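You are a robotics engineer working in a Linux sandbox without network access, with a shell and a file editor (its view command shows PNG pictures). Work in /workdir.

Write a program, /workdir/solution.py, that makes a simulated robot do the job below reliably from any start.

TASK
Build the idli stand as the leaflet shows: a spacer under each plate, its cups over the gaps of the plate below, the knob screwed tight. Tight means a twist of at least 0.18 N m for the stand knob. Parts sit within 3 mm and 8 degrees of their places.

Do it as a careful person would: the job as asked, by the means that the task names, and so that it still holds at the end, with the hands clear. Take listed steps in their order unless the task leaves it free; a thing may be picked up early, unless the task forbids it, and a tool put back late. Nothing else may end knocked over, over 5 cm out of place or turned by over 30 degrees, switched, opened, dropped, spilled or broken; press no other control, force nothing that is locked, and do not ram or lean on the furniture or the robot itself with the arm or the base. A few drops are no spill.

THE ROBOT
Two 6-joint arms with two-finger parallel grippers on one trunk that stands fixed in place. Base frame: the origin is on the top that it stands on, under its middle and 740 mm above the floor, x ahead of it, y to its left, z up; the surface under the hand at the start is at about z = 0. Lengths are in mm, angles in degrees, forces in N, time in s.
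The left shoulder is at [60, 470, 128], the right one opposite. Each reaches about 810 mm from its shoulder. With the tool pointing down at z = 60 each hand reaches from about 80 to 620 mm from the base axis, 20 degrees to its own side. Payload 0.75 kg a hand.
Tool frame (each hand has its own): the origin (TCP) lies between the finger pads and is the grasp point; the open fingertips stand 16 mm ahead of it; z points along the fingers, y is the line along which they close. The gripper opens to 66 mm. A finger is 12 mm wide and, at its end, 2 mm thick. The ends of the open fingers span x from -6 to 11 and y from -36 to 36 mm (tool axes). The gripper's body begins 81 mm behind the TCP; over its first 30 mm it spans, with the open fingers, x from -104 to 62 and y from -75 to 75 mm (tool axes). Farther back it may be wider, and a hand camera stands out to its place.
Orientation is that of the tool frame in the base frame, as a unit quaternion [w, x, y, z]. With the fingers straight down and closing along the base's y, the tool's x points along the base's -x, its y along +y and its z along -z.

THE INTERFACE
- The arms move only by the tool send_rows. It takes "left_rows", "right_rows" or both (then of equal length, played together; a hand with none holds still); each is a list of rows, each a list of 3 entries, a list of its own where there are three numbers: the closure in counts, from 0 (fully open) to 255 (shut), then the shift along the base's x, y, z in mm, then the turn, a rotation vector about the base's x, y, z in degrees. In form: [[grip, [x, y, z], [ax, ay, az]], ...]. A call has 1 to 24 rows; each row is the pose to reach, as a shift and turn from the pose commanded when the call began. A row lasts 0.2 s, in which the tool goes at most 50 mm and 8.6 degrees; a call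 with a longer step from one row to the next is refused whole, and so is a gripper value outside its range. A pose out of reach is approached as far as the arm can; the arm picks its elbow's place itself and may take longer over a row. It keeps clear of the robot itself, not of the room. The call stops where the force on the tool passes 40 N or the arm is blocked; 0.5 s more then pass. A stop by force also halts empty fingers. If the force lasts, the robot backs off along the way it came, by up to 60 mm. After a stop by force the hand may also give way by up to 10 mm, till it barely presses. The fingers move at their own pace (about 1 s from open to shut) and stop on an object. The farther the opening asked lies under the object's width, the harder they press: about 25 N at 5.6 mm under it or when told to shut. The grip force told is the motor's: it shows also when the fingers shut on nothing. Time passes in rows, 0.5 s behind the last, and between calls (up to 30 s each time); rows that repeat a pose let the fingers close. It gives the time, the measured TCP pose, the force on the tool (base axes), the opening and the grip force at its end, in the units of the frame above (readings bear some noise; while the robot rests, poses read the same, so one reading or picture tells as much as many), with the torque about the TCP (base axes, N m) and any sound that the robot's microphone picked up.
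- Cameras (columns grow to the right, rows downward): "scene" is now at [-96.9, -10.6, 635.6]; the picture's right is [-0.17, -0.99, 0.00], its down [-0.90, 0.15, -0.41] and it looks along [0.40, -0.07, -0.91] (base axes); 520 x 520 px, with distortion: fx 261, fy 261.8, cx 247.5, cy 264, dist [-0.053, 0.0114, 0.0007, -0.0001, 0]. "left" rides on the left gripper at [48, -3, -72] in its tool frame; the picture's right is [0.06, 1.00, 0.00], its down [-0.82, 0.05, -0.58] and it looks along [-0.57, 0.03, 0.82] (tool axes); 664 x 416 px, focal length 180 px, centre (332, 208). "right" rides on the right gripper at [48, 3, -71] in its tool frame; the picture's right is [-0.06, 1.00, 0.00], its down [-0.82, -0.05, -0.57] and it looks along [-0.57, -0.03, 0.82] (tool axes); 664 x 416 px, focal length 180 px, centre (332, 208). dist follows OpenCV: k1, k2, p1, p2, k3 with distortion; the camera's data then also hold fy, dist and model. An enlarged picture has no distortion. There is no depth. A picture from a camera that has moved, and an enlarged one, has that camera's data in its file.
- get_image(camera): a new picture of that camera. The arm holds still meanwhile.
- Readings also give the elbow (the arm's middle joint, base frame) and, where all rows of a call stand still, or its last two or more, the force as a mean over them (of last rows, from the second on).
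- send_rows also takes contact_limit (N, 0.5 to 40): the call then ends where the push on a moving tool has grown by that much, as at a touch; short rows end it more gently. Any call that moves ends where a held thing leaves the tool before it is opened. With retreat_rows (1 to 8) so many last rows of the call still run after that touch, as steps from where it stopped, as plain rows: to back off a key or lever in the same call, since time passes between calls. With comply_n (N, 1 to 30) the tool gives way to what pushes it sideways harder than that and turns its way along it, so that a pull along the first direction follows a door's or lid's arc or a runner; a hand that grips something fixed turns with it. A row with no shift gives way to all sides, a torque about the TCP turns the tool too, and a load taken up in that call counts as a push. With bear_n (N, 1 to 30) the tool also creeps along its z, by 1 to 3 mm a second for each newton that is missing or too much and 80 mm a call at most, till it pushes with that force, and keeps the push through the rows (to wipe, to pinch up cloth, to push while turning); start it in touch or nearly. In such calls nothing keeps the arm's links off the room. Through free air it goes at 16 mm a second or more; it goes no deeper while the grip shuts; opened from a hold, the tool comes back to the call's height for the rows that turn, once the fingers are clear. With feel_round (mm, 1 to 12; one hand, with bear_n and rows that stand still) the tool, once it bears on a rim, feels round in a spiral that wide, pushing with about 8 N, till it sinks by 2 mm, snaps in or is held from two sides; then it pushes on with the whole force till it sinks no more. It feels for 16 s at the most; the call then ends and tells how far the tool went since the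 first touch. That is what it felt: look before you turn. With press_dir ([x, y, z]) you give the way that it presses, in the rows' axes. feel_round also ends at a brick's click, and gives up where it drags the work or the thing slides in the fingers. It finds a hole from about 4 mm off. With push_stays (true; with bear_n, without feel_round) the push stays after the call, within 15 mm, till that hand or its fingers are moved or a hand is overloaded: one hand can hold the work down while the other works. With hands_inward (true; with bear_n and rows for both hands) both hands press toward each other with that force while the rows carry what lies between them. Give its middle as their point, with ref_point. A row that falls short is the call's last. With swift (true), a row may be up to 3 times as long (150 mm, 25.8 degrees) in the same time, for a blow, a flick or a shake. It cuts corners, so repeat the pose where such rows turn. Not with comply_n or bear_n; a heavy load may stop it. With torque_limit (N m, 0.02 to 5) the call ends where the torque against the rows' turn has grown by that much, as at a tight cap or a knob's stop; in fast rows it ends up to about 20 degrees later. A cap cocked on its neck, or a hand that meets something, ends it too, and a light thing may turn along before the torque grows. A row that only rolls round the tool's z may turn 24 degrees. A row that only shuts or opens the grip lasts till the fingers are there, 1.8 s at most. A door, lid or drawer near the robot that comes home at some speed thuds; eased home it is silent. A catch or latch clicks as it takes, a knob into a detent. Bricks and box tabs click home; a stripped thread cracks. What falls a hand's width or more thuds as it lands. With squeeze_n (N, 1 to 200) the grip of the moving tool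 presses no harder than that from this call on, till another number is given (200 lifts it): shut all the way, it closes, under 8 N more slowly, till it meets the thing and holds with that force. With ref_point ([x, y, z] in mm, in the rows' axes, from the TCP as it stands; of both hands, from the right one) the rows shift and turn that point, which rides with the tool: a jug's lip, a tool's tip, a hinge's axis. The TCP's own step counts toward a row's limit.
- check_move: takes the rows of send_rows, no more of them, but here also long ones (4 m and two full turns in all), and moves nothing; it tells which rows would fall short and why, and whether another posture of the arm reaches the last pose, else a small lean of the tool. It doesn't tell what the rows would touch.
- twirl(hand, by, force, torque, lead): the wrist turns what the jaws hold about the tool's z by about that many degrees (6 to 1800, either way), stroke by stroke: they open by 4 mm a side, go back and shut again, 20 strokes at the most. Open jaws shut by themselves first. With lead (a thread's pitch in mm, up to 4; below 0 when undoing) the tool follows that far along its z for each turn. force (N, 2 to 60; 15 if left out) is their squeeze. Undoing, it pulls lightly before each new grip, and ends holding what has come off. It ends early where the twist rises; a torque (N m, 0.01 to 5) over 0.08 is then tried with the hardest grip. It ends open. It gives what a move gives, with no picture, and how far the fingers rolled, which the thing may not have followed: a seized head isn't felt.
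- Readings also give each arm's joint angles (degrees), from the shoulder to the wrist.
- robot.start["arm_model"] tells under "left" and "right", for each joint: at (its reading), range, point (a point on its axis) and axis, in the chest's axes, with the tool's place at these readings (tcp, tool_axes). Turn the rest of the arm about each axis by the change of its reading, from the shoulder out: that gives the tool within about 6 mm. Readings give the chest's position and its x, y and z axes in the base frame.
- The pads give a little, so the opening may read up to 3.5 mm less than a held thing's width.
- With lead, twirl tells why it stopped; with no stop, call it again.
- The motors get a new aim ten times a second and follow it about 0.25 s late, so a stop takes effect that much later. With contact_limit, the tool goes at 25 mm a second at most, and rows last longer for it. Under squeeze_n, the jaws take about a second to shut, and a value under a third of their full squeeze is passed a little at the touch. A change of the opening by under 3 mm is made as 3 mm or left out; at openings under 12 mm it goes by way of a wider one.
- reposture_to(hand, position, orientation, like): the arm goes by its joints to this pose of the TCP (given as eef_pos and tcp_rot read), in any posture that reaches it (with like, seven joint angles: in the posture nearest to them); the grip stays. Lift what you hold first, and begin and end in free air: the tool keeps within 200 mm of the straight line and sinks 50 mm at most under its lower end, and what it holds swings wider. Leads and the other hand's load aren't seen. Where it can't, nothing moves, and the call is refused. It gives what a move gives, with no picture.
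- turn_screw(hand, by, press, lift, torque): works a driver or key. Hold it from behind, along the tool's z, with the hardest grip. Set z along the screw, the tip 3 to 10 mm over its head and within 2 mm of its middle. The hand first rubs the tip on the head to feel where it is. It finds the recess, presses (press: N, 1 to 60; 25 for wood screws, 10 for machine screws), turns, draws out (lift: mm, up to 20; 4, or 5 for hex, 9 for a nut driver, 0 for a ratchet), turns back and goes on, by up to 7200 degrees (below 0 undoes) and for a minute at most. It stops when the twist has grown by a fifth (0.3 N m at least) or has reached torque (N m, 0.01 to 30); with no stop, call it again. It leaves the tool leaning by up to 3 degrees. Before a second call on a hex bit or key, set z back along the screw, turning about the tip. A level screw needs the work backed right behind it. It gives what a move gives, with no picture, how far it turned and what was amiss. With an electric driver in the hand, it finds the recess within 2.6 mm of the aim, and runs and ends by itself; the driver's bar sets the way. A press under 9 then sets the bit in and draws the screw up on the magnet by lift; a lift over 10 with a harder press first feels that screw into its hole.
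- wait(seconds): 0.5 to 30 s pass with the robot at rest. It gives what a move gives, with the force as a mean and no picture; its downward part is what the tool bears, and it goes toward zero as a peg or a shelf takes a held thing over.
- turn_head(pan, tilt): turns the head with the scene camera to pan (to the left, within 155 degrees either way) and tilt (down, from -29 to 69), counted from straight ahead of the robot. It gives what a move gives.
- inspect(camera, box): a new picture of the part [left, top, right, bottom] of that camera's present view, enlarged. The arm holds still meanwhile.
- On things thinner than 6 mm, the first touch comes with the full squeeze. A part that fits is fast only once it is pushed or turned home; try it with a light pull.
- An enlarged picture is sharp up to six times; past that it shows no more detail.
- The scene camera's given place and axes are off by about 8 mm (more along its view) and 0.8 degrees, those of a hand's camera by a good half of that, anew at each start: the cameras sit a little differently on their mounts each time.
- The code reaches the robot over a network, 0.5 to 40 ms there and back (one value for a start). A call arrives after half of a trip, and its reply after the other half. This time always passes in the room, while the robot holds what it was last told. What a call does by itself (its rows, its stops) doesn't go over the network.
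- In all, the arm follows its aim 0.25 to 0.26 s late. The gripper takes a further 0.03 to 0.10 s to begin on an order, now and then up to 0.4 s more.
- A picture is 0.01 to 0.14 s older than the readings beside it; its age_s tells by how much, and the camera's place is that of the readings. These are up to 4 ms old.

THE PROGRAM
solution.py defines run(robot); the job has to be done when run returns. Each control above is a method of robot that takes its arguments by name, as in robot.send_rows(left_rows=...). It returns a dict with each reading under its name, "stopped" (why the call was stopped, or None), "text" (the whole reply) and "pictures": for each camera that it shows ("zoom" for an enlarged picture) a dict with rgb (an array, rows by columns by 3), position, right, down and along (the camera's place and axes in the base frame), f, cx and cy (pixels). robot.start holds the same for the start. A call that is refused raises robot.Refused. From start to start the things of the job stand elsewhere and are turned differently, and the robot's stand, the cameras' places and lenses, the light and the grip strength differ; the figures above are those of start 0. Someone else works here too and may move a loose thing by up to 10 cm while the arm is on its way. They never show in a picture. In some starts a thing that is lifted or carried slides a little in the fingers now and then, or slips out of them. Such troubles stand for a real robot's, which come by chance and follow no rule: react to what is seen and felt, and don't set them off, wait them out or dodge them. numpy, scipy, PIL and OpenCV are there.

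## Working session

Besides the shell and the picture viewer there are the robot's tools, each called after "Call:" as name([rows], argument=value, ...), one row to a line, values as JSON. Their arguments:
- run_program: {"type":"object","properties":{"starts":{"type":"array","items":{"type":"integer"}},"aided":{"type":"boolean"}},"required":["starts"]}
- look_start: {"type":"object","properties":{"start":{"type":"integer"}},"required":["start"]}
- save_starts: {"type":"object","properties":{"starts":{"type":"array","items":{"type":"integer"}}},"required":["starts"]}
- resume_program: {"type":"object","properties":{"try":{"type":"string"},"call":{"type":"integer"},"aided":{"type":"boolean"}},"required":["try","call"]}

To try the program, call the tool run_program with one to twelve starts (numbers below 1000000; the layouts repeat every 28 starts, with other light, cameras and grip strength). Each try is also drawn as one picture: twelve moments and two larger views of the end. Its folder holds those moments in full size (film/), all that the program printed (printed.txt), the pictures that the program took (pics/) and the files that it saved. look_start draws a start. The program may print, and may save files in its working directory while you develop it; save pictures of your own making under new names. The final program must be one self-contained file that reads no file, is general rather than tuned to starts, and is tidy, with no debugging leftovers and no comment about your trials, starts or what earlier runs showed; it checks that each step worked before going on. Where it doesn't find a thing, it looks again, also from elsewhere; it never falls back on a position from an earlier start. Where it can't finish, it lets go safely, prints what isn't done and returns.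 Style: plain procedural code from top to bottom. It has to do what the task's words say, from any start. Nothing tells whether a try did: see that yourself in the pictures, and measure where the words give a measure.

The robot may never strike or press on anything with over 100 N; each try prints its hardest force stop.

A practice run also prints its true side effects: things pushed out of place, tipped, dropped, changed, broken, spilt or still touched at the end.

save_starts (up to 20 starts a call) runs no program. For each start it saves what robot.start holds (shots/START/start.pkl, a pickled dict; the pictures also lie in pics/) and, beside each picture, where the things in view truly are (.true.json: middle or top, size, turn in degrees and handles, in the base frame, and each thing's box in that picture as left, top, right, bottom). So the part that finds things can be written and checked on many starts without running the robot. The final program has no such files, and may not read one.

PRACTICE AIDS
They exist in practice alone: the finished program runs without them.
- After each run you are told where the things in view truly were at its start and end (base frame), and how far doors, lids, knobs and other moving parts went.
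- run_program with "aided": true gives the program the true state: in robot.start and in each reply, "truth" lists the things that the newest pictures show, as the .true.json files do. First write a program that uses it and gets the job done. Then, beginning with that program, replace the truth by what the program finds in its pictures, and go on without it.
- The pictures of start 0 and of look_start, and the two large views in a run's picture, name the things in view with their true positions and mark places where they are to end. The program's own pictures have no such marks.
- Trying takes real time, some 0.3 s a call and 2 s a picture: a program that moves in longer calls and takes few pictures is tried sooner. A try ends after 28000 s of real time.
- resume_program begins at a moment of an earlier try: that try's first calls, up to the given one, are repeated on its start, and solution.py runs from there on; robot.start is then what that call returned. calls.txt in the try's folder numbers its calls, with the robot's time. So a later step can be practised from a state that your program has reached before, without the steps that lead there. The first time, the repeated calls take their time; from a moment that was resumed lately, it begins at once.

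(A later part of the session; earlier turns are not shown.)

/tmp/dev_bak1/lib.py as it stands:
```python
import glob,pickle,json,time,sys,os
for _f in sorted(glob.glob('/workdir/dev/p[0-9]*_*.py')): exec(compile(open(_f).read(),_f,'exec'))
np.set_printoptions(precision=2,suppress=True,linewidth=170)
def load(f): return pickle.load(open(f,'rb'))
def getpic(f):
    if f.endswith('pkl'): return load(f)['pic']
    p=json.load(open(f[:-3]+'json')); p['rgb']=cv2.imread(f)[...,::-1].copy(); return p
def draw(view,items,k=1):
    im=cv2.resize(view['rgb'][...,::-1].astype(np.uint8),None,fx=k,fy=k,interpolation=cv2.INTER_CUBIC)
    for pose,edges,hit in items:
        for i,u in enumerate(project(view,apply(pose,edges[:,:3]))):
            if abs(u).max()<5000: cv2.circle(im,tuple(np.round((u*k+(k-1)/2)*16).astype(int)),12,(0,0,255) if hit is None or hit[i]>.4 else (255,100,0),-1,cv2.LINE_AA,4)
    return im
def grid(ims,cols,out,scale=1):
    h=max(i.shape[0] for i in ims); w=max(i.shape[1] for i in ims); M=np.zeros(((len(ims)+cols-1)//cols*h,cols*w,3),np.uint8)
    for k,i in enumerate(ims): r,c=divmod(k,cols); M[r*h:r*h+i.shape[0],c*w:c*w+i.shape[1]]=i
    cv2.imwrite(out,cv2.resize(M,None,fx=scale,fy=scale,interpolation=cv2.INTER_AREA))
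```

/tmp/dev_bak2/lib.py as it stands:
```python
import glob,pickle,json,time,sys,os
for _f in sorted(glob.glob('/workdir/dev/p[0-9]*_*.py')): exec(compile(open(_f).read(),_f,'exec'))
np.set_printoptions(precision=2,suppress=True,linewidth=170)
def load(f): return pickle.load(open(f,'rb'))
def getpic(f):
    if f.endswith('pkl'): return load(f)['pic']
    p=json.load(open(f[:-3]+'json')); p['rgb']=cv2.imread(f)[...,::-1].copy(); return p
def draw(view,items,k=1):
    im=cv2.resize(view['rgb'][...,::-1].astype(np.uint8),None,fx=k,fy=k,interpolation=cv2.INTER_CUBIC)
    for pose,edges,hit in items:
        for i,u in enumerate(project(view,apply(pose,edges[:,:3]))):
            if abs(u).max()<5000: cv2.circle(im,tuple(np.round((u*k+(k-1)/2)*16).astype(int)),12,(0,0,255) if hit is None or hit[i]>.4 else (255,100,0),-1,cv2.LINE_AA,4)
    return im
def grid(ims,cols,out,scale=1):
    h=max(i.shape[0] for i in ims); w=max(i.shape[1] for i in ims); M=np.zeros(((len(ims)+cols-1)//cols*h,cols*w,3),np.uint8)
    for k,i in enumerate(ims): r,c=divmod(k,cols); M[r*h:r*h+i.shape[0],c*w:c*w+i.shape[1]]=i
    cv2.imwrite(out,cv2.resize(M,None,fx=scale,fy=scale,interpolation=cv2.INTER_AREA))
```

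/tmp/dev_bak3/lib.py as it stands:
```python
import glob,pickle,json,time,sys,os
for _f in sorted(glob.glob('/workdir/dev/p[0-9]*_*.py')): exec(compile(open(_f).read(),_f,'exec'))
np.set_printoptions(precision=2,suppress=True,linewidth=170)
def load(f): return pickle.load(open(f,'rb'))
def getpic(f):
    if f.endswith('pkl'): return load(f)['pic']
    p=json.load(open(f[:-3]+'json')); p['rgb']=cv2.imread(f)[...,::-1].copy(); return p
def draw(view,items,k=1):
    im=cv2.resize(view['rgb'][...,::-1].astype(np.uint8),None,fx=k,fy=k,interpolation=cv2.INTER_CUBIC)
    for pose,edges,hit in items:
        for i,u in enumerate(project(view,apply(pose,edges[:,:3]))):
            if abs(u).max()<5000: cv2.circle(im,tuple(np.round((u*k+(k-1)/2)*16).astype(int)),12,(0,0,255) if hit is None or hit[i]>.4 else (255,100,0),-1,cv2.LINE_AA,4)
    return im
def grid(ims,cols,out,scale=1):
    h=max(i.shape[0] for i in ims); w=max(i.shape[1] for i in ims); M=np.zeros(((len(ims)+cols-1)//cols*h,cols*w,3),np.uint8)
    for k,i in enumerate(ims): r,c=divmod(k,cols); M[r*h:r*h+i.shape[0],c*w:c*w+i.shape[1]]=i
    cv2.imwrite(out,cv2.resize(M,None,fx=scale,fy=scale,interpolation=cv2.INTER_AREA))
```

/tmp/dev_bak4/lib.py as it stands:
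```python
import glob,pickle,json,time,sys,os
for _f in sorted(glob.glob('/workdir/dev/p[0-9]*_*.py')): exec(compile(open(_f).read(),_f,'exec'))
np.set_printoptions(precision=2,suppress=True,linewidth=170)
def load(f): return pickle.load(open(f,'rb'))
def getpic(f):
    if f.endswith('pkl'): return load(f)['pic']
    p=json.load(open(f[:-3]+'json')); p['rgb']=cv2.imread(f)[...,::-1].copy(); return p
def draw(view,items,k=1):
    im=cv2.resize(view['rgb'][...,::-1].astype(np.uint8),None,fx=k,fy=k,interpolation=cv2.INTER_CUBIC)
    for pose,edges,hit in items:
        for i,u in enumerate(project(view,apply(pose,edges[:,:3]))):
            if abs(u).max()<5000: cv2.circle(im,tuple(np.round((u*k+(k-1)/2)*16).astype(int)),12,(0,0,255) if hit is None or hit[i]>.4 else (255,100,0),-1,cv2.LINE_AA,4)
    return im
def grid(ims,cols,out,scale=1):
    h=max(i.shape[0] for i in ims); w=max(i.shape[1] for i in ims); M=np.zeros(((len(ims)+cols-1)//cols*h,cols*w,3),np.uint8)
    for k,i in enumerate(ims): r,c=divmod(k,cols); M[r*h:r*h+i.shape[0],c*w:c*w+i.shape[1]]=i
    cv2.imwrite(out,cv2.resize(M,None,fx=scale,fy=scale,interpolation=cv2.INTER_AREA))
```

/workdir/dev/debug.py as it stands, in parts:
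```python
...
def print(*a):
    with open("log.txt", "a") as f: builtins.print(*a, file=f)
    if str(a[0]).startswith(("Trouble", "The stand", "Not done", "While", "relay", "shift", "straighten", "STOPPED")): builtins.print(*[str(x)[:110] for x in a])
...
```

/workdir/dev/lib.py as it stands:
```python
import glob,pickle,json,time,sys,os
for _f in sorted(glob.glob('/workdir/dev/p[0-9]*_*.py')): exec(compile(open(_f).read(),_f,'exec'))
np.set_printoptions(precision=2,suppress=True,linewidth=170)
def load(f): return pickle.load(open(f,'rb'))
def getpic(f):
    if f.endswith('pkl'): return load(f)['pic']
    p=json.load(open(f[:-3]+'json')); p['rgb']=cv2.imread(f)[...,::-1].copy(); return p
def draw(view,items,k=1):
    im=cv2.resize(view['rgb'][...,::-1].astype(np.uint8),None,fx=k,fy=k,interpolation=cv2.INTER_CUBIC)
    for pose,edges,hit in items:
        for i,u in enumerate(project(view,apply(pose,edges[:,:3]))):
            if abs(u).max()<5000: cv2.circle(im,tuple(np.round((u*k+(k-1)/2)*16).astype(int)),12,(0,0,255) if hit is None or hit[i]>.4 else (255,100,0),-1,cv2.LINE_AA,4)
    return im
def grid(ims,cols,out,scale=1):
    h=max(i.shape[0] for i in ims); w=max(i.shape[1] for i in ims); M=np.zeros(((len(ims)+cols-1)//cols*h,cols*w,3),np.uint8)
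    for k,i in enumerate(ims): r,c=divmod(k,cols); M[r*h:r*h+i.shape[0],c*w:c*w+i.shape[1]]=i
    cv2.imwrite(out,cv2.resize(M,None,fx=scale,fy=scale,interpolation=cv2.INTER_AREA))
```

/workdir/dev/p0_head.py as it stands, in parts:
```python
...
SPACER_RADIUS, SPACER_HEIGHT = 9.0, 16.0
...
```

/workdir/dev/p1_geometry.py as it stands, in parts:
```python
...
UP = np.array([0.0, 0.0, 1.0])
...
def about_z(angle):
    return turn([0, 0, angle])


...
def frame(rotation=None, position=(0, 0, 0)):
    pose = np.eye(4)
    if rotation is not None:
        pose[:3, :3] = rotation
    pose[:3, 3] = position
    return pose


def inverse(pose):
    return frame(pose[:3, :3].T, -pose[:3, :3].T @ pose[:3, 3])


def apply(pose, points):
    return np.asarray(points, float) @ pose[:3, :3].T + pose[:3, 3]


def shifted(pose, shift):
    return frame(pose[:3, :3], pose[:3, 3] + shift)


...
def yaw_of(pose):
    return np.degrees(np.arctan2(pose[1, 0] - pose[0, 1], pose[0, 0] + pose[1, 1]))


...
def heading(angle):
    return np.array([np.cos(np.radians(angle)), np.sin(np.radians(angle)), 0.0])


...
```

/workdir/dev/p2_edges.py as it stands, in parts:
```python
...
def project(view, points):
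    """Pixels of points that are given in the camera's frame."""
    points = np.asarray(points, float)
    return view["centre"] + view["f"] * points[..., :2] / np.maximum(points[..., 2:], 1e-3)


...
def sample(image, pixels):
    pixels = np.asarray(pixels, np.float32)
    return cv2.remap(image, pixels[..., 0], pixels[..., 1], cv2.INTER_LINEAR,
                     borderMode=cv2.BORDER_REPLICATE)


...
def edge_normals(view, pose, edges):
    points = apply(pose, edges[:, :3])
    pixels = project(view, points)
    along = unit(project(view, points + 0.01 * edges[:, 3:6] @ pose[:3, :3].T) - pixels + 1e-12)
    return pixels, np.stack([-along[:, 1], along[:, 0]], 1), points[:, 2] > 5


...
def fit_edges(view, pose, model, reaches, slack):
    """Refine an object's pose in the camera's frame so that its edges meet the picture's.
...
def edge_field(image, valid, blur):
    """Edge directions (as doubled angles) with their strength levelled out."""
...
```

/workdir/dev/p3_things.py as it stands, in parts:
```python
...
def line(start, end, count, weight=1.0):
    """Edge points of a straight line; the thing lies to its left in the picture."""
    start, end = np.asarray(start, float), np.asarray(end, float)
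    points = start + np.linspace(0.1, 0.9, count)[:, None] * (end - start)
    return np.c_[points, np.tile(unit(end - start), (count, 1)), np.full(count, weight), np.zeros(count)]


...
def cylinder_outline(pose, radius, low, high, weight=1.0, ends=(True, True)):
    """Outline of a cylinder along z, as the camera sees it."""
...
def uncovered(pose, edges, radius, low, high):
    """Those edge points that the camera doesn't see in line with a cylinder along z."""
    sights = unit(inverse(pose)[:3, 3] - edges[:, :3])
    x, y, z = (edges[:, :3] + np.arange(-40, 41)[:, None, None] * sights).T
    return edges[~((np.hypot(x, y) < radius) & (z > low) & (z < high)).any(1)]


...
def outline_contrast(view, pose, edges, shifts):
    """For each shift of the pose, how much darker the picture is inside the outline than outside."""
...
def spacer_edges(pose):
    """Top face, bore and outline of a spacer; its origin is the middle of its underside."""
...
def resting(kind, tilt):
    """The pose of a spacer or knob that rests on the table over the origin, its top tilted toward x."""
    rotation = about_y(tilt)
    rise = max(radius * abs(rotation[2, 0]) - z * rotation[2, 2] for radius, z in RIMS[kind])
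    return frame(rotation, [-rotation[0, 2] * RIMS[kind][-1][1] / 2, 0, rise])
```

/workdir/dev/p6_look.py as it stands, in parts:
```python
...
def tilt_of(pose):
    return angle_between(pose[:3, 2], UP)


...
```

Call:
run_program(starts=[168,170,173,175,177,180])

```text
start 168: the program ran to its end; ended at 206 s after 123 calls; force stops 0; side effects: none; picture: runs/028_start168/film.png
truly, at the start (base frame, mm): idli stand base middle [202.0, -70.0, 79.0], turned -103.0 degrees; spacer middle [364.0, 172.0, 8.0], turned -82.0 degrees; idli plate middle [115.0, 168.0, 13.0], turned 97.0 degrees; spacer middle [300.0, 254.0, 8.0], turned 66.0 degrees; idli plate middle [232.0, -314.0, 13.0], turned -140.0 degrees; spacer middle [254.0, 93.0, 8.0], turned -25.0 degrees; idli plate middle [511.0, -255.0, 13.0], turned -75.0 degrees; stand knob middle [356.0, 13.0, 17.0], turned -24.0 degrees; leaflet middle [564.0, 126.0, 133.0], turned -90.0 degrees
truly, at the end (base frame, mm): idli stand base middle [202.0, -70.0, 79.0], turned -103.0 degrees; spacer middle [354.0, 176.0, 8.0], turned 154.0 degrees; idli plate middle [115.0, 168.0, 13.0], turned 97.0 degrees; spacer middle [300.0, 254.0, 8.0], turned 66.0 degrees; idli plate middle [232.0, -314.0, 13.0], turned -140.0 degrees; spacer middle [280.0, 93.0, 8.0], turned 100.0 degrees; idli plate middle [511.0, -255.0, 13.0], turned -75.0 degrees; stand knob middle [273.0, 175.0, 14.0], turned 55.0 degrees
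shift topple spacer left 37 -124 8 [270.  80.   0.] 16.4
shift topple spacer left 37 -16 -117 [350. 160.   0.] 15.7
shift topple knob left 37 -58 -6 [270. 160.   0.] 30.1
Not done: 0 of 3 spacers and 0 of 3 plates are on, and the knob is not on.

start 170: the program ran to its end; ended at 201 s after 125 calls; force stops 0; side effects: none; picture: runs/028_start170/film.png
truly, at the start (base frame, mm): idli stand base middle [311.0, -41.0, 79.0], turned -94.0 degrees; spacer middle [337.0, 91.0, 8.0], turned 118.0 degrees; idli plate middle [289.0, 244.0, 13.0], turned 22.0 degrees; spacer middle [451.0, 44.0, 8.0], turned -27.0 degrees; idli plate middle [168.0, -260.0, 13.0], turned -103.0 degrees; spacer middle [463.0, -130.0, 8.0], turned -44.0 degrees; idli plate middle [443.0, -359.0, 13.0], turned 119.0 degrees; stand knob middle [435.0, 90.0, 17.0], turned 90.0 degrees; leaflet middle [648.0, 114.0, 133.0], turned -93.0 degrees
truly, at the end (base frame, mm): idli stand base middle [311.0, -41.0, 79.0], turned -94.0 degrees; spacer middle [486.0, 158.0, 8.0], turned 4.0 degrees; idli plate middle [289.0, 244.0, 13.0], turned 22.0 degrees; spacer middle [445.0, 316.0, 8.0], turned 138.0 degrees; idli plate middle [168.0, -260.0, 13.0], turned -103.0 degrees; spacer middle [463.0, -130.0, 8.0], turned -44.0 degrees; idli plate middle [443.0, -359.0, 13.0], turned 119.0 degrees; stand knob middle [405.0, 116.0, 14.0], turned 150.0 degrees
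shift topple spacer left -37 35 -87 [470. 160.   0.] 16.8
shift topple spacer left 37 -68 48 [430. 320.   0.] 17.0
shift topple knob left 37 -46 43 [390. 120.   0.] 30.1
Not done: 0 of 3 spacers and 0 of 3 plates are on, and the knob is not on.

start 173: the program ran to its end; ended at 144 s after 100 calls; force stops 0; side effects: none; picture: runs/028_start173/film.png
truly, at the start (base frame, mm): idli stand base middle [264.0, 9.0, 79.0], turned -89.0 degrees; spacer middle [429.0, 193.0, 8.0], turned -126.0 degrees; idli plate middle [152.0, 252.0, 13.0], turned 132.0 degrees; spacer middle [467.0, 129.0, 8.0], turned 162.0 degrees; idli plate middle [179.0, -295.0, 13.0], turned 100.0 degrees; spacer middle [409.0, -6.0, 8.0], turned -125.0 degrees; idli plate middle [437.0, -294.0, 13.0], turned 108.0 degrees; stand knob middle [469.0, 5.0, 17.0], turned 141.0 degrees; leaflet middle [615.0, 205.0, 133.0], turned -89.0 degrees
truly, at the end (base frame, mm): idli stand base middle [264.0, 9.0, 79.0], turned -89.0 degrees; spacer middle [437.0, 198.0, 8.0], turned -144.0 degrees; idli plate middle [152.0, 252.0, 13.0], turned 132.0 degrees; spacer middle [414.0, 182.0, 8.0], turned -148.0 degrees; idli plate middle [179.0, -295.0, 13.0], turned 100.0 degrees; spacer middle [503.0, -155.0, 8.0], turned 178.0 degrees; idli plate middle [437.0, -294.0, 13.0], turned 108.0 degrees; stand knob middle [308.0, -168.0, 14.0], turned 94.0 degrees; leaflet middle [615.0, 205.0, 133.0], turned -89.0 degrees
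shift topple spacer right 37 73 6 [ 270. -160.    0.] 16.0
STOPPED stopped in row 3 (right hand): the held thing left the tool; the comma [ 282. -158.  113.] spacer
Trouble the right arm was stopped: stopped in row 3 (right hand): the held thing left the tool; the commanded pose is 
shift topple spacer left 37 -29 23 [350. 160.   0.] 16.0
STOPPED stopped in row 24 (left hand): the held thing left the tool; the comma [360. 165. 131.] spacer
Trouble the left arm was stopped: stopped in row 24 (left hand): the held thing left the tool; the commanded pose is n
shift topple knob right 37 50 1 [ 310. -160.    0.] 30.4
Not done: 0 of 3 spacers and 0 of 3 plates are on, and the knob is not on.

start 175: the program ran to its end; ended at 191 s after 121 calls; force stops 0; side effects: none; picture: runs/028_start175/film.png
truly, at the start (base frame, mm): idli stand base middle [369.0, 60.0, 79.0], turned -78.0 degrees; spacer middle [351.0, 284.0, 8.0], turned 156.0 degrees; idli plate middle [120.0, 189.0, 13.0], turned -133.0 degrees; spacer middle [354.0, 417.0, 8.0], turned 108.0 degrees; idli plate middle [226.0, -192.0, 13.0], turned -93.0 degrees; spacer middle [529.0, 50.0, 8.0], turned -2.0 degrees; idli plate middle [488.0, -164.0, 13.0], turned -15.0 degrees; stand knob middle [451.0, 259.0, 17.0], turned -171.0 degrees
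truly, at the end (base frame, mm): idli stand base middle [369.0, 60.0, 79.0], turned -78.0 degrees; spacer middle [315.0, 323.0, 8.0], turned 29.0 degrees; idli plate middle [120.0, 189.0, 13.0], turned -133.0 degrees; spacer middle [354.0, 417.0, 8.0], turned 108.0 degrees; idli plate middle [226.0, -192.0, 13.0], turned -93.0 degrees; spacer middle [275.0, 199.0, 8.0], turned 89.0 degrees; idli plate middle [488.0, -164.0, 13.0], turned -15.0 degrees; stand knob middle [396.0, 320.0, 14.0], turned -100.0 degrees; leaflet middle [665.0, 265.0, 133.0], turned -89.0 degrees
shift topple spacer left 37 -62 -2 [270. 200.   0.] 16.4
shift topple spacer left 37 -3 -61 [310. 320.   0.] 16.0
shift topple knob left 37 -9 26 [390. 320.   0.] 30.2
Not done: 0 of 3 spacers and 0 of 3 plates are on, and the knob is not on.

start 177: the program ran to its end; ended at 206 s after 126 calls; force stops 0; side effects: none; picture: runs/028_start177/film.png
truly, at the start (base frame, mm): idli stand base middle [191.0, 16.0, 79.0], turned -88.0 degrees; spacer middle [297.0, 284.0, 8.0], turned -133.0 degrees; idli plate middle [137.0, 271.0, 13.0], turned 32.0 degrees; spacer middle [314.0, 218.0, 8.0], turned 175.0 degrees; idli plate middle [110.0, -182.0, 13.0], turned -94.0 degrees; spacer middle [283.0, -165.0, 8.0], turned -41.0 degrees; idli plate middle [459.0, -228.0, 13.0], turned 78.0 degrees; stand knob middle [387.0, 243.0, 17.0], turned -22.0 degrees; leaflet middle [559.0, 200.0, 133.0], turned -90.0 degrees
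truly, at the end (base frame, mm): idli stand base middle [191.0, 16.0, 79.0], turned -88.0 degrees; spacer middle [297.0, 284.0, 8.0], turned -133.0 degrees; idli plate middle [137.0, 271.0, 13.0], turned 32.0 degrees; spacer middle [384.0, 153.0, 8.0], turned 157.0 degrees; idli plate middle [110.0, -182.0, 13.0], turned -94.0 degrees; spacer middle [306.0, -202.0, 8.0], turned 26.0 degrees; idli plate middle [459.0, -228.0, 13.0], turned 78.0 degrees; stand knob middle [383.0, 232.0, 14.0], turned -26.0 degrees; leaflet middle [559.0, 200.0, 133.0], turned -90.0 degrees
shift topple spacer right 37 84 117 [ 310. -200.    0.] 16.8
shift topple spacer left 37 -64 -113 [390. 160.   0.] 16.0
shift topple knob left 37 -54 -85 [390. 240.   0.] 30.4
Not done: 0 of 3 spacers and 0 of 3 plates are on, and the knob is not on.

start 180: the program ran to its end; ended at 194 s after 125 calls; force stops 0; side effects: none; picture: runs/028_start180/film.png
truly, at the start (base frame, mm): idli stand base middle [206.0, 31.0, 79.0], turned -86.0 degrees; spacer middle [358.0, 101.0, 8.0], turned -10.0 degrees; idli plate middle [61.0, 258.0, 13.0], turned 80.0 degrees; spacer middle [377.0, 179.0, 8.0], turned 42.0 degrees; idli plate middle [110.0, -276.0, 13.0], turned -101.0 degrees; spacer middle [318.0, 263.0, 8.0], turned 117.0 degrees; idli plate middle [429.0, -153.0, 13.0], turned -115.0 degrees; stand knob middle [234.0, 238.0, 17.0], turned -37.0 degrees; leaflet middle [513.0, 237.0, 133.0], turned -91.0 degrees
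truly, at the end (base frame, mm): idli stand base middle [206.0, 31.0, 79.0], turned -86.0 degrees; spacer middle [230.0, 311.0, 8.0], turned 19.0 degrees; idli plate middle [61.0, 258.0, 13.0], turned 80.0 degrees; spacer middle [310.0, 194.0, 8.0], turned 13.0 degrees; idli plate middle [110.0, -276.0, 13.0], turned -101.0 degrees; spacer middle [318.0, 263.0, 8.0], turned 117.0 degrees; idli plate middle [429.0, -153.0, 13.0], turned -115.0 degrees; stand knob middle [222.0, 230.0, 14.0], turned -135.0 degrees; leaflet middle [513.0, 237.0, 133.0], turned -91.0 degrees
shift topple spacer left 37 -70 -71 [230. 320.   0.] 16.1
shift topple spacer left 37 -12 -77 [310. 200.   0.] 16.5
shift topple knob left -37 -32 -84 [230. 240.   0.] 30.6
Not done: 0 of 3 spacers and 0 of 3 plates are on, and the knob is not on.
```

```bash
cd /workdir && cat > /tmp/t3.py <<'E'
exec(open('/workdir/dev/lib.py').read())
fs=[f for f in sorted(glob.glob('runs/028_*/k*.pkl')) if 'plate' not in f and load(f)['search'].get('fallen')]
print(len(fs))
pickle.dump(fs,open('/tmp/fallen.pkl','wb'))
ims=[]
for f in fs:
    d=load(f); v=d['view']; im=v['rgb'][...,::-1].copy()
    ims.append(im[:,90:574])
grid(ims,8,'/tmp/a.png',0.4)
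E
python3 /tmp/t3.py; grep -h "  saw" runs/028_*/log.txt | head -40
```

```text
64
  saw spacer [-1.22  1.22 -0.88] 0.53
  saw spacer [-0.58 -0.88 -0.91] 0.36
  saw spacer [-2.   -0.62 -0.62] 0.25
  saw spacer [-0.28 -0.34 -0.99] 0.27
  saw knob [ 0.82 -3.08 -6.02] 0.15
  saw knob [ 2.18 -3.56 -4.69] 0.21
  saw spacer [-0.06  0.2   0.44] 0.34
  saw spacer [-0.6  -0.36 -0.01] 2.4
  saw spacer [-0.37 -0.34 -0.22] 0.08
  saw spacer [-0.46 -0.38 -0.71] 0.33
  saw knob [ 2.35 -2.37 -5.79] 0.15
  saw knob [ 2.85 -3.43 -4.91] 0.37
  saw spacer [ 0.4  -0.92  1.29] 0.11
  saw spacer [-0.24 -0.57  0.97] 0.23
  saw spacer [0.11 0.68 1.95] 0.2
  saw spacer [-1.12  0.68  1.59] 0.28
  saw knob [ 1.35  1.77 -2.84] 0.92
  saw knob [ 2.07  2.05 -3.15] 0.13
  saw spacer [-2.8  -0.33 -1.42] 0.64
  saw spacer [ 0.22 -1.01 -1.49] 0.76
  saw spacer [-0.62  1.16  0.14] 0.45
  saw spacer [-0.1  -0.7   0.11] 0.53
  saw knob [ 1.83  1.   -5.98] 0.41
  saw knob [ 4.39 -0.87 -5.72] 0.17
  saw spacer [ 0.   -1.34  0.48] 0.1
  saw spacer [-0.18 -0.15  0.06] 0.09
  saw spacer [1.42 1.58 1.17] 0.27
  saw spacer [-0.21  1.14  0.72] 0.33
  saw knob [ 3.84 -1.31 -3.58] 0.51
  saw knob [ 1.94 -2.13 -3.45] 0.02
  saw spacer [2.14 1.91 1.54] 0.28
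  saw spacer [-0.23  1.14  1.2 ] 0.31
  saw spacer [0.75 1.55 1.68] 0.59
  saw spacer [-1.4   0.45  1.29] 0.55
  saw knob [ 0.76 -0.63  2.29] 0.17
  saw knob [0.1  0.59 0.87] 0.42
```

View /tmp/a.png

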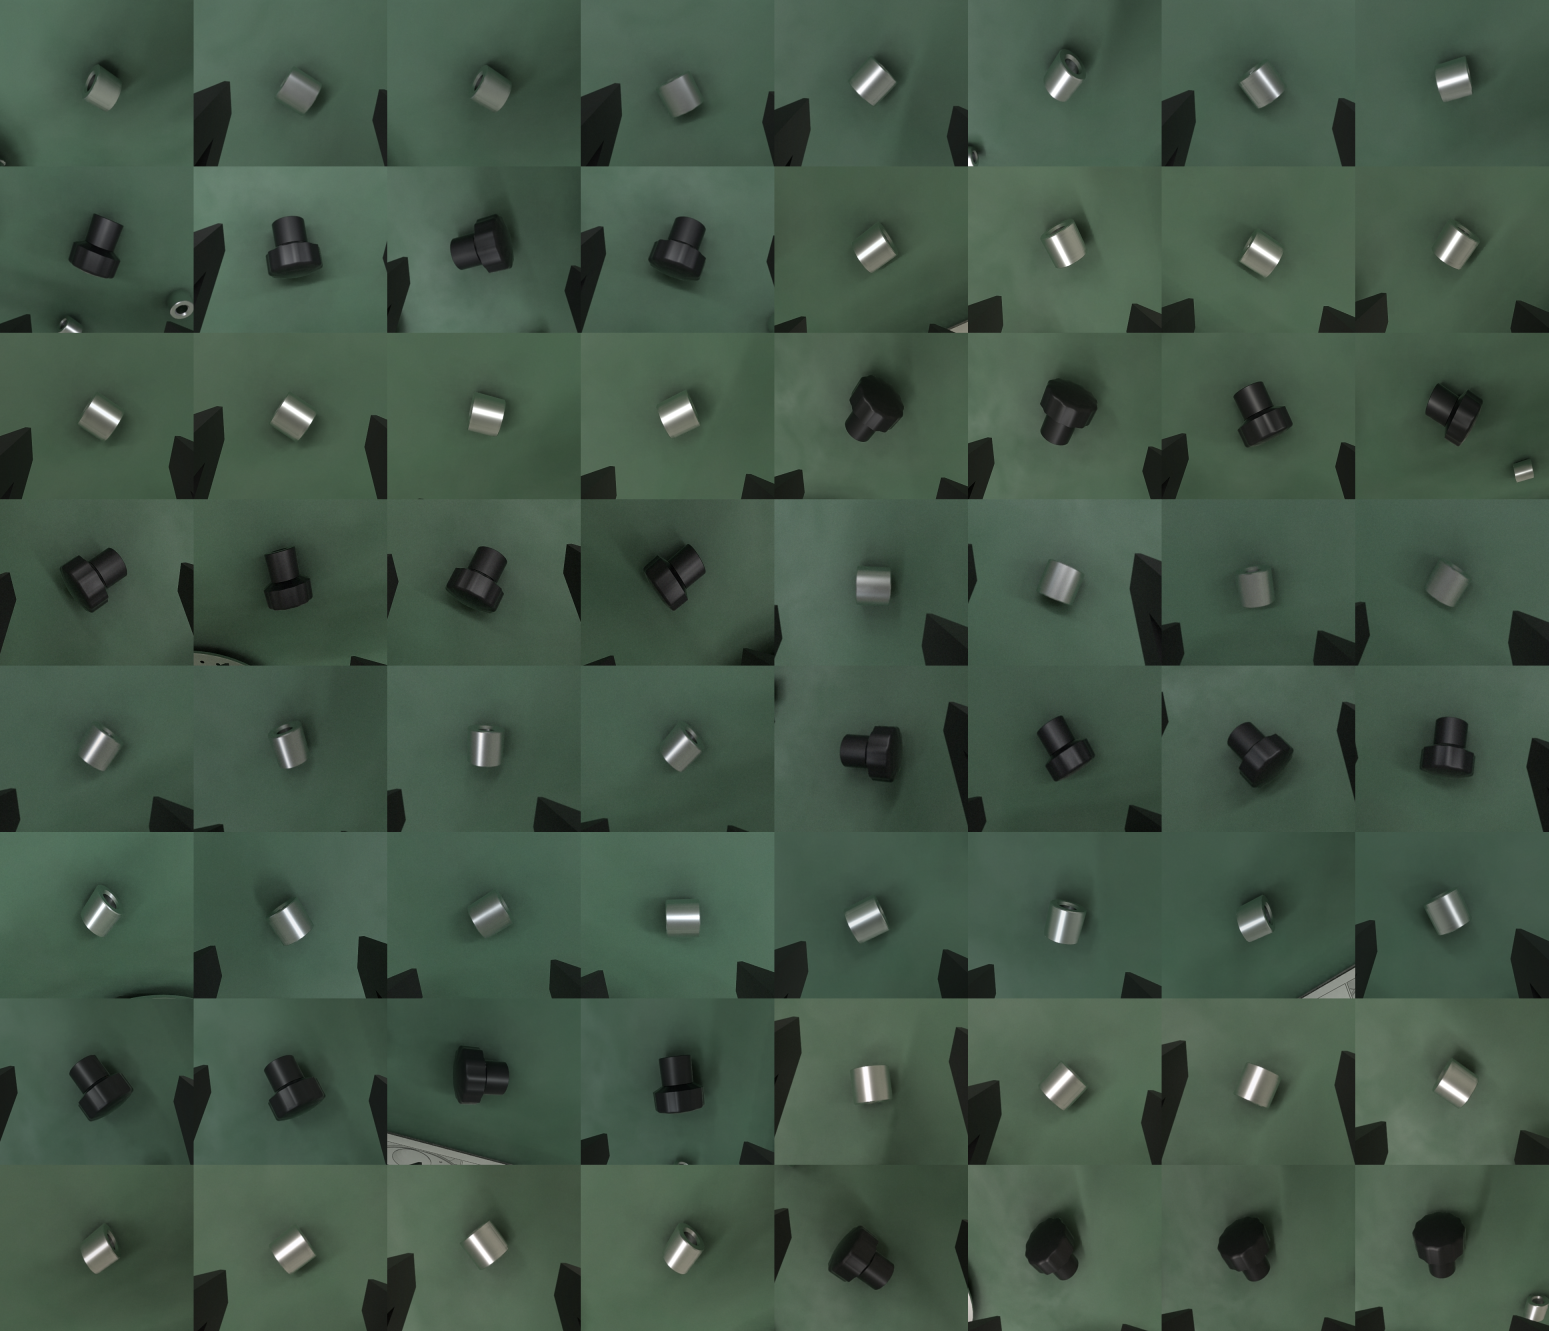

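```bash
cd /workdir && cat >> dev/p3_things.py <<'E'


def edge_match(view, pose, edges, shifts):
    """For each shift of the pose, how well the picture's edges and shading run along the model's lines."""
    if "field" not in view:
        view["field"] = edge_field(cv2.resize(view["rgb"], None, fx=0.5, fy=0.5, interpolation=cv2.INTER_AREA), 1, 0.9)
    x, y = edge_normals(view, pose, edges)[1].T
    field = sample(view["field"], project(view, apply(pose, edges[:, :3]) + shifts[:, None]) / 2 - 0.25)
    return (field[..., 0] * (x * x - y * y) + field[..., 1] * 2 * x * y) @ edges[:, 6] / edges[:, 6].sum()


def shaded_spacer(pose):
    """A spacer's edges, and lines along the side that shows, as its shading runs."""
    x, y, _ = inverse(pose)[:3, 3]
    feet = [SPACER_RADIUS * heading(np.degrees(np.arctan2(y, x)) + angle) for angle in range(-50, 51, 20)]
    return np.vstack([spacer_edges(pose)] + [line(foot, foot + SPACER_HEIGHT * UP, 8, 0.5) for foot in feet])


def find_resting(view, guess, kind, tilts, spread):
    """Where near guess a spacer or knob rests on the table, which way its top points and at which of the tilts."""
    model, measure = (shaded_spacer, edge_match) if kind == "spacer" else (knob_edges, outline_contrast)

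    def best_of(tilt, centre, yaws, reach, step):
        offsets = np.mgrid[-reach:reach + 0.1:step, -reach:reach + 0.1:step, 0:1].reshape(3, -1).T
        fits = []
        for yaw in yaws:
            place = centre @ frame(about_z(yaw))
            pose, shifts = place @ resting(kind, tilt), offsets @ centre[:3, :3].T
            scores = measure(view, pose, model(pose), shifts)
            fits.append({"score": scores.max(), "pose": shifted(place, shifts[scores.argmax()]), "tilt": tilt})
        return max(fits, key=lambda fit: fit["score"])

    fits = []
    for tilt in tilts:
        turns = tilt % 180 > 0
        rough = best_of(tilt, guess, range(0, 360, 15) if turns else [0], spread, 1.0)
        fits.append(best_of(tilt, rough["pose"], range(-9, 10, 3) if turns else [0], 1.5, 0.5))
    return fits
E
cat > /tmp/t4.py <<'E'
exec(open('/workdir/dev/lib.py').read())
fs=pickle.load(open('/tmp/fallen.pkl','rb'))
ims=[]
for f in fs:
    d=load(f); v=d['view']; v['rgb']=v['rgb'].astype(np.float32); kind=f.rsplit('_',1)[1][:-4]
    t=time.time()
    g=inverse(v['pose'])@d['guess']
    fits=find_resting(v,g,kind,(0,90) if kind=='spacer' else (0,68,74,82,90,180),22)
    b=max(fits,key=lambda x:x['score']); p=v['pose']@b['pose']
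    print(f[9:],[round(float(x['score']),2) for x in fits],b['tilt'],p[:2,3].round(1),round(yaw_of(p)%(180 if kind=='spacer' else 360)),round(time.time()-t,1))
    pose=b['pose']@resting(kind,b['tilt'])
    ims.append(draw(v,[(pose,(spacer_edges if kind=='spacer' else knob_edges)(pose),None)])[60:356,184:480])
grid(ims,8,'/tmp/a.png',0.66)
E
python3 /tmp/t4.py
```

```text
start168/k026_spacer.pkl [0.32, 0.55] 90 [273.6  79.5] 8 0.5
start168/k027_spacer.pkl [0.31, 0.52] 90 [274.9  80.7] 11 0.3
start168/k028_spacer.pkl [0.3, 0.55] 90 [274.1  79.6] 8 0.4
start168/k029_spacer.pkl [0.27, 0.46] 90 [275.1  79.7] 11 0.3
start168/k032_spacer.pkl [0.29, 0.6] 90 [349.8 161.8] 63 0.3
start168/k033_spacer.pkl [0.23, 0.58] 90 [349.1 163.8] 63 0.5
start168/k034_spacer.pkl [0.31, 0.53] 90 [351.1 161.1] 60 0.3
start168/k035_spacer.pkl [0.22, 0.71] 90 [349.3 162. ] 60 0.4
start168/k038_knob.pkl [0.21, 0.33, 0.32, 0.33, 0.29, 0.25] 82 [269.6 161. ] 357 2.3
start168/k039_knob.pkl [0.21, 0.45, 0.43, 0.36, 0.32, 0.24] 68 [269.6 161. ] 354 2.2
start168/k040_knob.pkl [0.2, 0.44, 0.42, 0.37, 0.33, 0.23] 68 [270.2 161.5] 357 2.2
start168/k041_knob.pkl [0.23, 0.46, 0.43, 0.35, 0.31, 0.26] 68 [269.2 162.1] 357 2.3
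start170/k026_spacer.pkl [0.23, 0.63] 90 [469.9 162.5] 93 0.4
start170/k027_spacer.pkl [0.27, 0.67] 90 [470.9 162.5] 93 0.4
start170/k028_spacer.pkl [0.24, 0.59] 90 [470.4 162. ] 93 0.4
start170/k029_spacer.pkl [0.26, 0.58] 90 [469.3 163. ] 93 0.4
start170/k032_spacer.pkl [0.28, 0.53] 90 [431.7 320.4] 45 0.3
start170/k033_spacer.pkl [0.36, 0.6] 90 [431.8 319.7] 48 0.3
start170/k034_spacer.pkl [0.19, 0.61] 90 [429.2 321.4] 51 0.4
start170/k035_spacer.pkl [0.21, 0.58] 90 [430.6 321.4] 48 0.4
start170/k038_knob.pkl [0.23, 0.48, 0.48, 0.4, 0.36, 0.26] 74 [389.3 120.7] 43 2.2
start170/k039_knob.pkl [0.25, 0.47, 0.47, 0.41, 0.36, 0.25] 74 [389.7 120.4] 43 2.2
start170/k040_knob.pkl [0.19, 0.41, 0.42, 0.37, 0.37, 0.13] 74 [389.3 120.7] 43 2.2
start170/k041_knob.pkl [0.2, 0.28, 0.28, 0.24, 0.26, 0.22] 68 [389.7 121.1] 46 2.1
start173/k030_knob.pkl [0.2, 0.43, 0.42, 0.4, 0.35, 0.19] 68 [ 309.6 -163. ] 1 2.1
start173/k031_knob.pkl [0.23, 0.31, 0.33, 0.33, 0.29, 0.24] 82 [ 309.5 -162.5] 1 2.0
start173/k032_knob.pkl [0.24, 0.45, 0.44, 0.39, 0.36, 0.2] 68 [ 309.6 -163. ] 1 2.0
start173/k033_knob.pkl [0.19, 0.35, 0.35, 0.31, 0.3, 0.24] 74 [ 309.1 -163. ] 1 1.9
start175/k026_spacer.pkl [0.23, 0.6] 90 [270.9 198. ] 178 0.3
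start175/k027_spacer.pkl [0.27, 0.59] 90 [270.4 198. ] 178 0.2
start175/k028_spacer.pkl [0.25, 0.48] 90 [271.  199.5] 1 0.3
start175/k029_spacer.pkl [0.27, 0.51] 90 [270.9 198. ] 178 0.2
start175/k032_spacer.pkl [0.26, 0.46] 90 [309.  321.7] 119 0.3
start175/k033_spacer.pkl [0.26, 0.56] 90 [308.8 322.2] 119 0.3
start175/k034_spacer.pkl [0.24, 0.49] 90 [309.5 322. ] 119 0.3
start175/k035_spacer.pkl [0.21, 0.52] 90 [308.8 322.2] 116 0.3
start175/k038_knob.pkl [0.21, 0.45, 0.45, 0.38, 0.33, 0.18] 68 [392.2 318.8] 23 1.8
start175/k039_knob.pkl [0.17, 0.34, 0.34, 0.29, 0.26, 0.2] 68 [390.9 319.3] 23 1.8
start175/k040_knob.pkl [0.22, 0.47, 0.47, 0.39, 0.35, 0.21] 68 [392.2 318.8] 23 1.8
start175/k041_knob.pkl [0.21, 0.45, 0.43, 0.38, 0.35, 0.19] 68 [391.1 318.9] 23 1.9
start177/k026_spacer.pkl [0.25, 0.62] 90 [ 309.3 -196.4] 114 0.4
start177/k027_spacer.pkl [0.24, 0.5] 90 [ 309.7 -197.3] 114 0.3
start177/k028_spacer.pkl [0.21, 0.52] 90 [ 309.5 -196.9] 114 0.3
start177/k029_spacer.pkl [0.18, 0.56] 90 [ 310.  -196.6] 117 0.3
start177/k032_spacer.pkl [0.24, 0.61] 90 [391.3 156.7] 70 0.3
start177/k033_spacer.pkl [0.23, 0.57] 90 [389.7 156.8] 67 0.4
start177/k034_spacer.pkl [0.24, 0.73] 90 [390.1 157.8] 67 0.4
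start177/k035_spacer.pkl [0.31, 0.6] 90 [389.9 157.3] 67 0.3
start177/k038_knob.pkl [0.2, 0.32, 0.35, 0.32, 0.3, 0.16] 74 [388.8 236.9] 275 2.0
start177/k039_knob.pkl [0.19, 0.33, 0.36, 0.32, 0.31, 0.16] 74 [388.8 236.9] 275 1.9
start177/k040_knob.pkl [0.19, 0.32, 0.33, 0.28, 0.25, 0.23] 74 [389.2 237.4] 278 1.8
start177/k041_knob.pkl [0.24, 0.29, 0.26, 0.29, 0.3, 0.22] 90 [397.  245.6] 8 1.9
start180/k026_spacer.pkl [0.34, 0.56] 90 [228.6 317.9] 112 0.2
start180/k027_spacer.pkl [0.33, 0.56] 90 [232.1 318.6] 112 0.2
start180/k028_spacer.pkl [0.28, 0.64] 90 [232.5 318.7] 109 0.2
start180/k029_spacer.pkl [0.31, 0.6] 90 [231.  318.7] 109 0.3
start180/k032_spacer.pkl [0.24, 0.66] 90 [311.6 201.9] 103 0.4
start180/k033_spacer.pkl [0.29, 0.59] 90 [314.8 201.6] 106 0.3
start180/k034_spacer.pkl [0.33, 0.61] 90 [310.9 200.7] 103 0.3
start180/k035_spacer.pkl [0.26, 0.64] 90 [312.1 202. ] 103 0.4
start180/k038_knob.pkl [0.22, 0.35, 0.37, 0.33, 0.27, 0.19] 74 [221.4 236.8] 102 2.0
start180/k039_knob.pkl [0.26, 0.45, 0.41, 0.33, 0.3, 0.26] 68 [223.3 236.7] 99 1.9
start180/k040_knob.pkl [0.27, 0.46, 0.41, 0.34, 0.31, 0.27] 68 [223.3 236.7] 99 2.0
start180/k041_knob.pkl [0.23, 0.47, 0.44, 0.35, 0.3, 0.32] 68 [222.8 236.7] 102 2.0
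```

View /tmp/a.png

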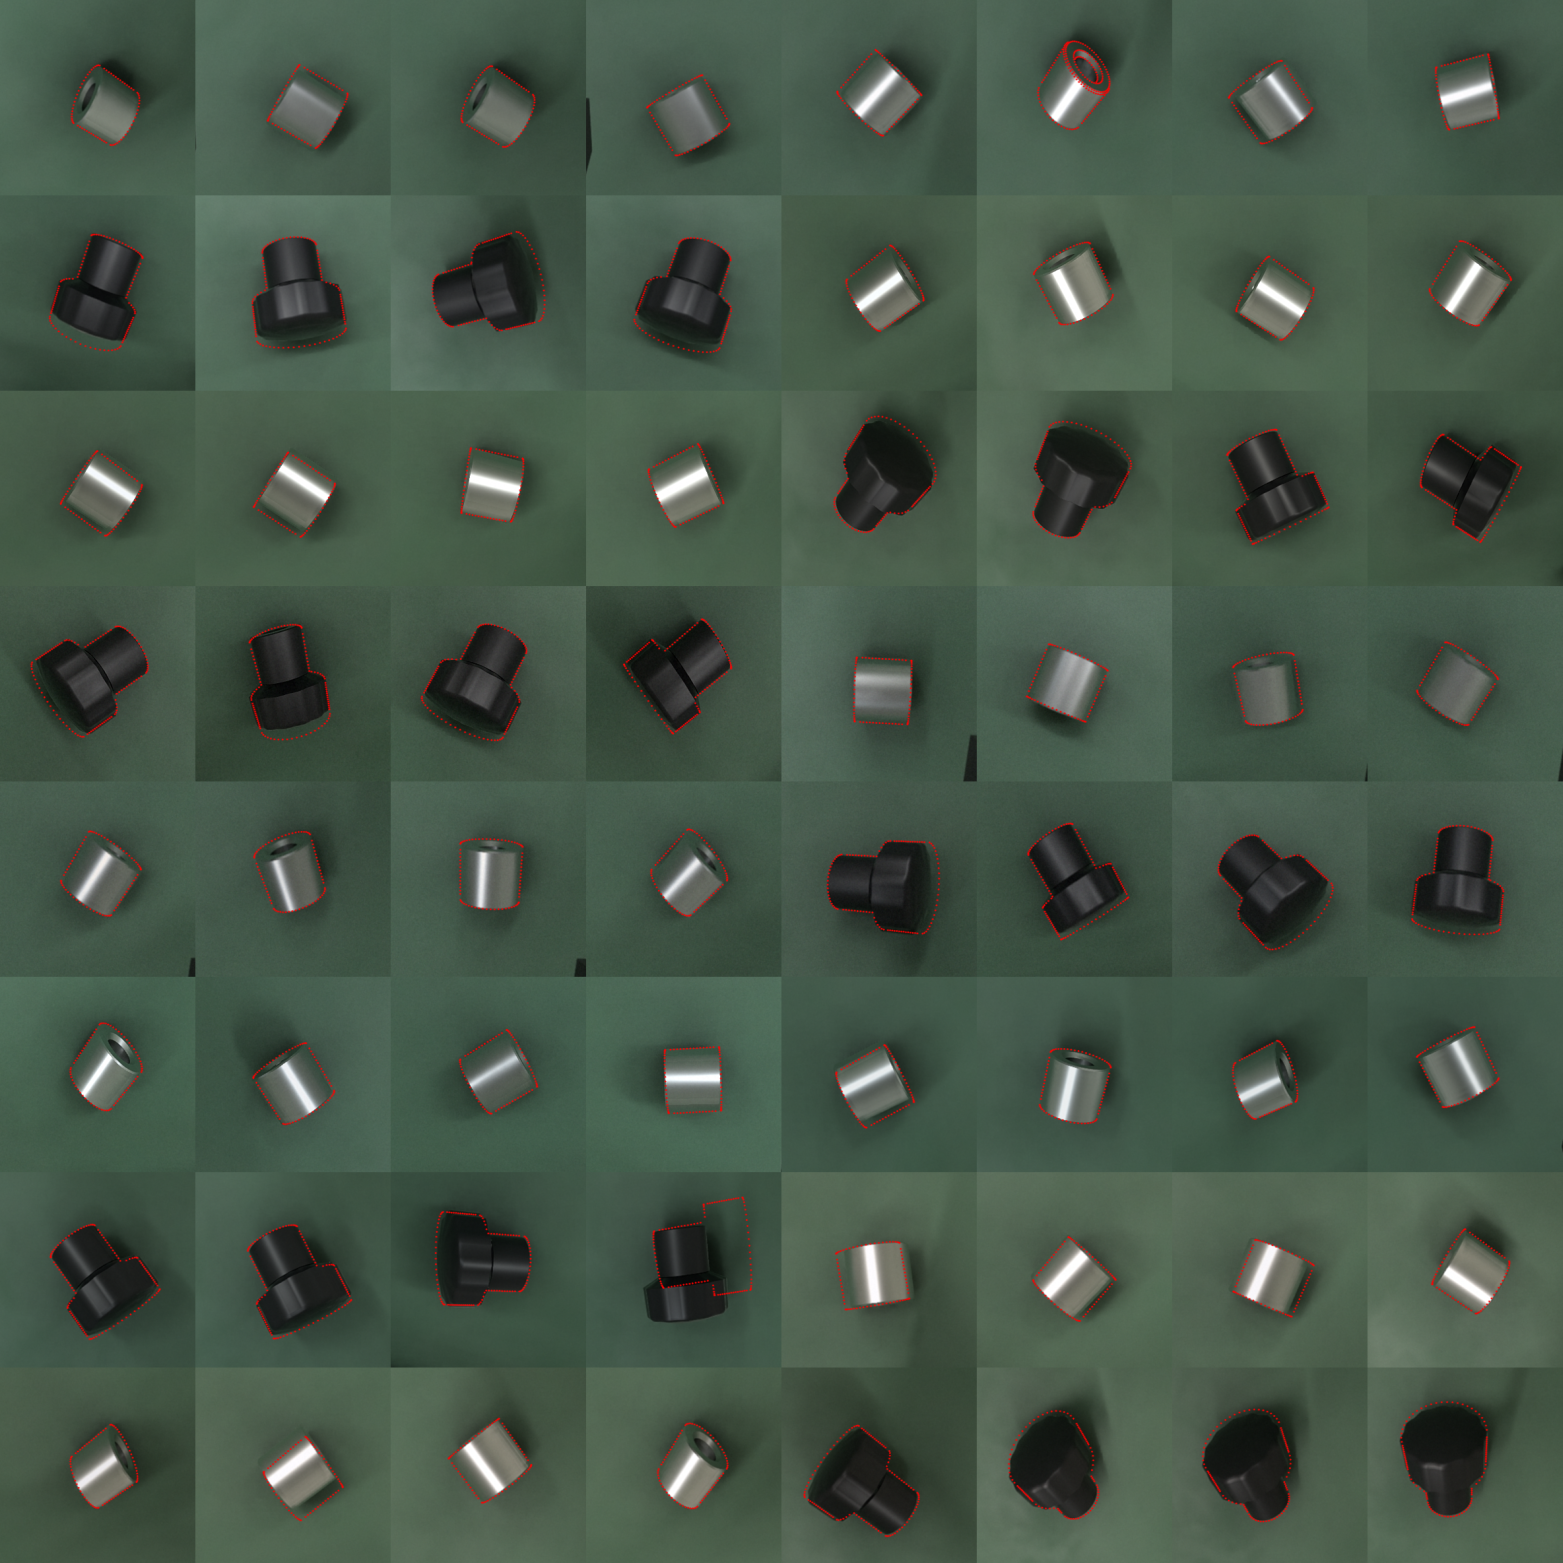

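```bash
cd /workdir && cat > /tmp/t5.py <<'E'
exec(open('/workdir/dev/lib.py').read())
from scipy.optimize import minimize
fs=[f for f in pickle.load(open('/tmp/fallen.pkl','rb')) if 'knob' in f]
data=[]
for f in fs:
    d=load(f); v=d['view']; v['rgb']=v['rgb'].astype(np.float32)
    b=find_resting(v,inverse(v['pose'])@d['guess'],'knob',(72,),8)[0]
    data.append([v,b['pose']@resting('knob',72)])
def model(p):
    def edges(pose):
        neck = cylinder_outline(pose, p[0], 0, p[2], 1.0, (True, False))
        head = cylinder_outline(pose, p[1], p[2], p[3], 1.0)
        e = np.vstack([uncovered(pose, neck, p[1] + 0.5, p[2], p[3]), uncovered(pose, head, p[0] + 0.5, 0, p[2])]); e[:,7]=-1
        return e
    return edges
def total(p,show=False):
    s=[]
    for v,pose in data:
        fit=fit_edges(v,pose,model(p),(3,2,1.5,1),(1.0,2))
        s.append(outline_contrast(v,fit['pose'],model(p)(fit['pose']),np.zeros((1,3)))[0])
        if show: print(round(s[-1],2),round(tilt_of(v['pose']@fit['pose']),1),(v['pose']@fit['pose'])[2,3].round(1),end=' | ')
    return np.mean(s)
p=np.array([10,15.6,19,32.6]); print(total(p))
for it in range(2):
  for k,vals in ((3,(29,29.5,30,30.5,31,31.5)),(1,(14.6,15,15.3,15.6,16)),(2,(17.5,18,18.5,19,19.5,20)),(0,(9.5,10,10.5))):
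    r=[]
    for x in vals: q=p.copy(); q[k]=x; r.append(total(q))
    p[k]=vals[int(np.argmax(r))]; print(k,np.round(r,3),p)
total(p,True)
ims=[]
for i in (0,7,9,11,19,22):
    v,pose=data[i]; fit=fit_edges(v,pose,model(p),(3,2,1.5,1),(1.0,2)); v=dict(v,rgb=255*(v['rgb']/255)**.55)
    ims.append(draw(v,[(fit['pose'],model(p)(fit['pose']),None)],2)[200:632,448:880])
grid(ims,3,'/tmp/a.png',1)
E
python3 /tmp/t5.py
```

```text
0.37514330628942966
3 [0.41 0.43 0.44 0.43 0.43 0.41] [10.  15.6 19.  30. ]
1 [0.35 0.37 0.41 0.44 0.45] [10. 16. 19. 30.]
2 [0.43 0.44 0.45 0.45 0.44 0.43] [10.  16.  18.5 30. ]
0 [0.45 0.45 0.42] [10.  16.  18.5 30. ]
3 [0.42 0.44 0.45 0.45 0.43 0.41] [10.  16.  18.5 30. ]
1 [0.36 0.39 0.41 0.44 0.45] [10.  16.  18.5 30. ]
2 [0.43 0.44 0.45 0.45 0.44 0.43] [10.  16.  18.5 30. ]
0 [0.45 0.45 0.42] [10.  16.  18.5 30. ]
0.46 73.3 9.6 | 0.48 72.2 9.4 | 0.5 71.9 9.0 | 0.5 72.3 8.6 | 0.52 71.5 9.5 | 0.53 72.2 9.3 | 0.48 71.1 9.4 | 0.34 72.1 9.1 | 0.48 71.1 9.5 | 0.45 73.3 9.8 | 0.5 71.5 9.8 | 0.41 69.8 9.3 | 0.5 72.0 9.2 | 0.43 72.8 8.9 | 0.5 72.1 9.3 | 0.47 72.0 9.5 | 0.38 70.3 10.1 | 0.39 70.6 10.2 | 0.39 71.7 9.8 | 0.23 71.6 9.7 | 0.44 70.2 9.9 | 0.44 71.1 9.1 | 0.46 71.0 9.4 | 0.48 71.5 9.3 | 
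```

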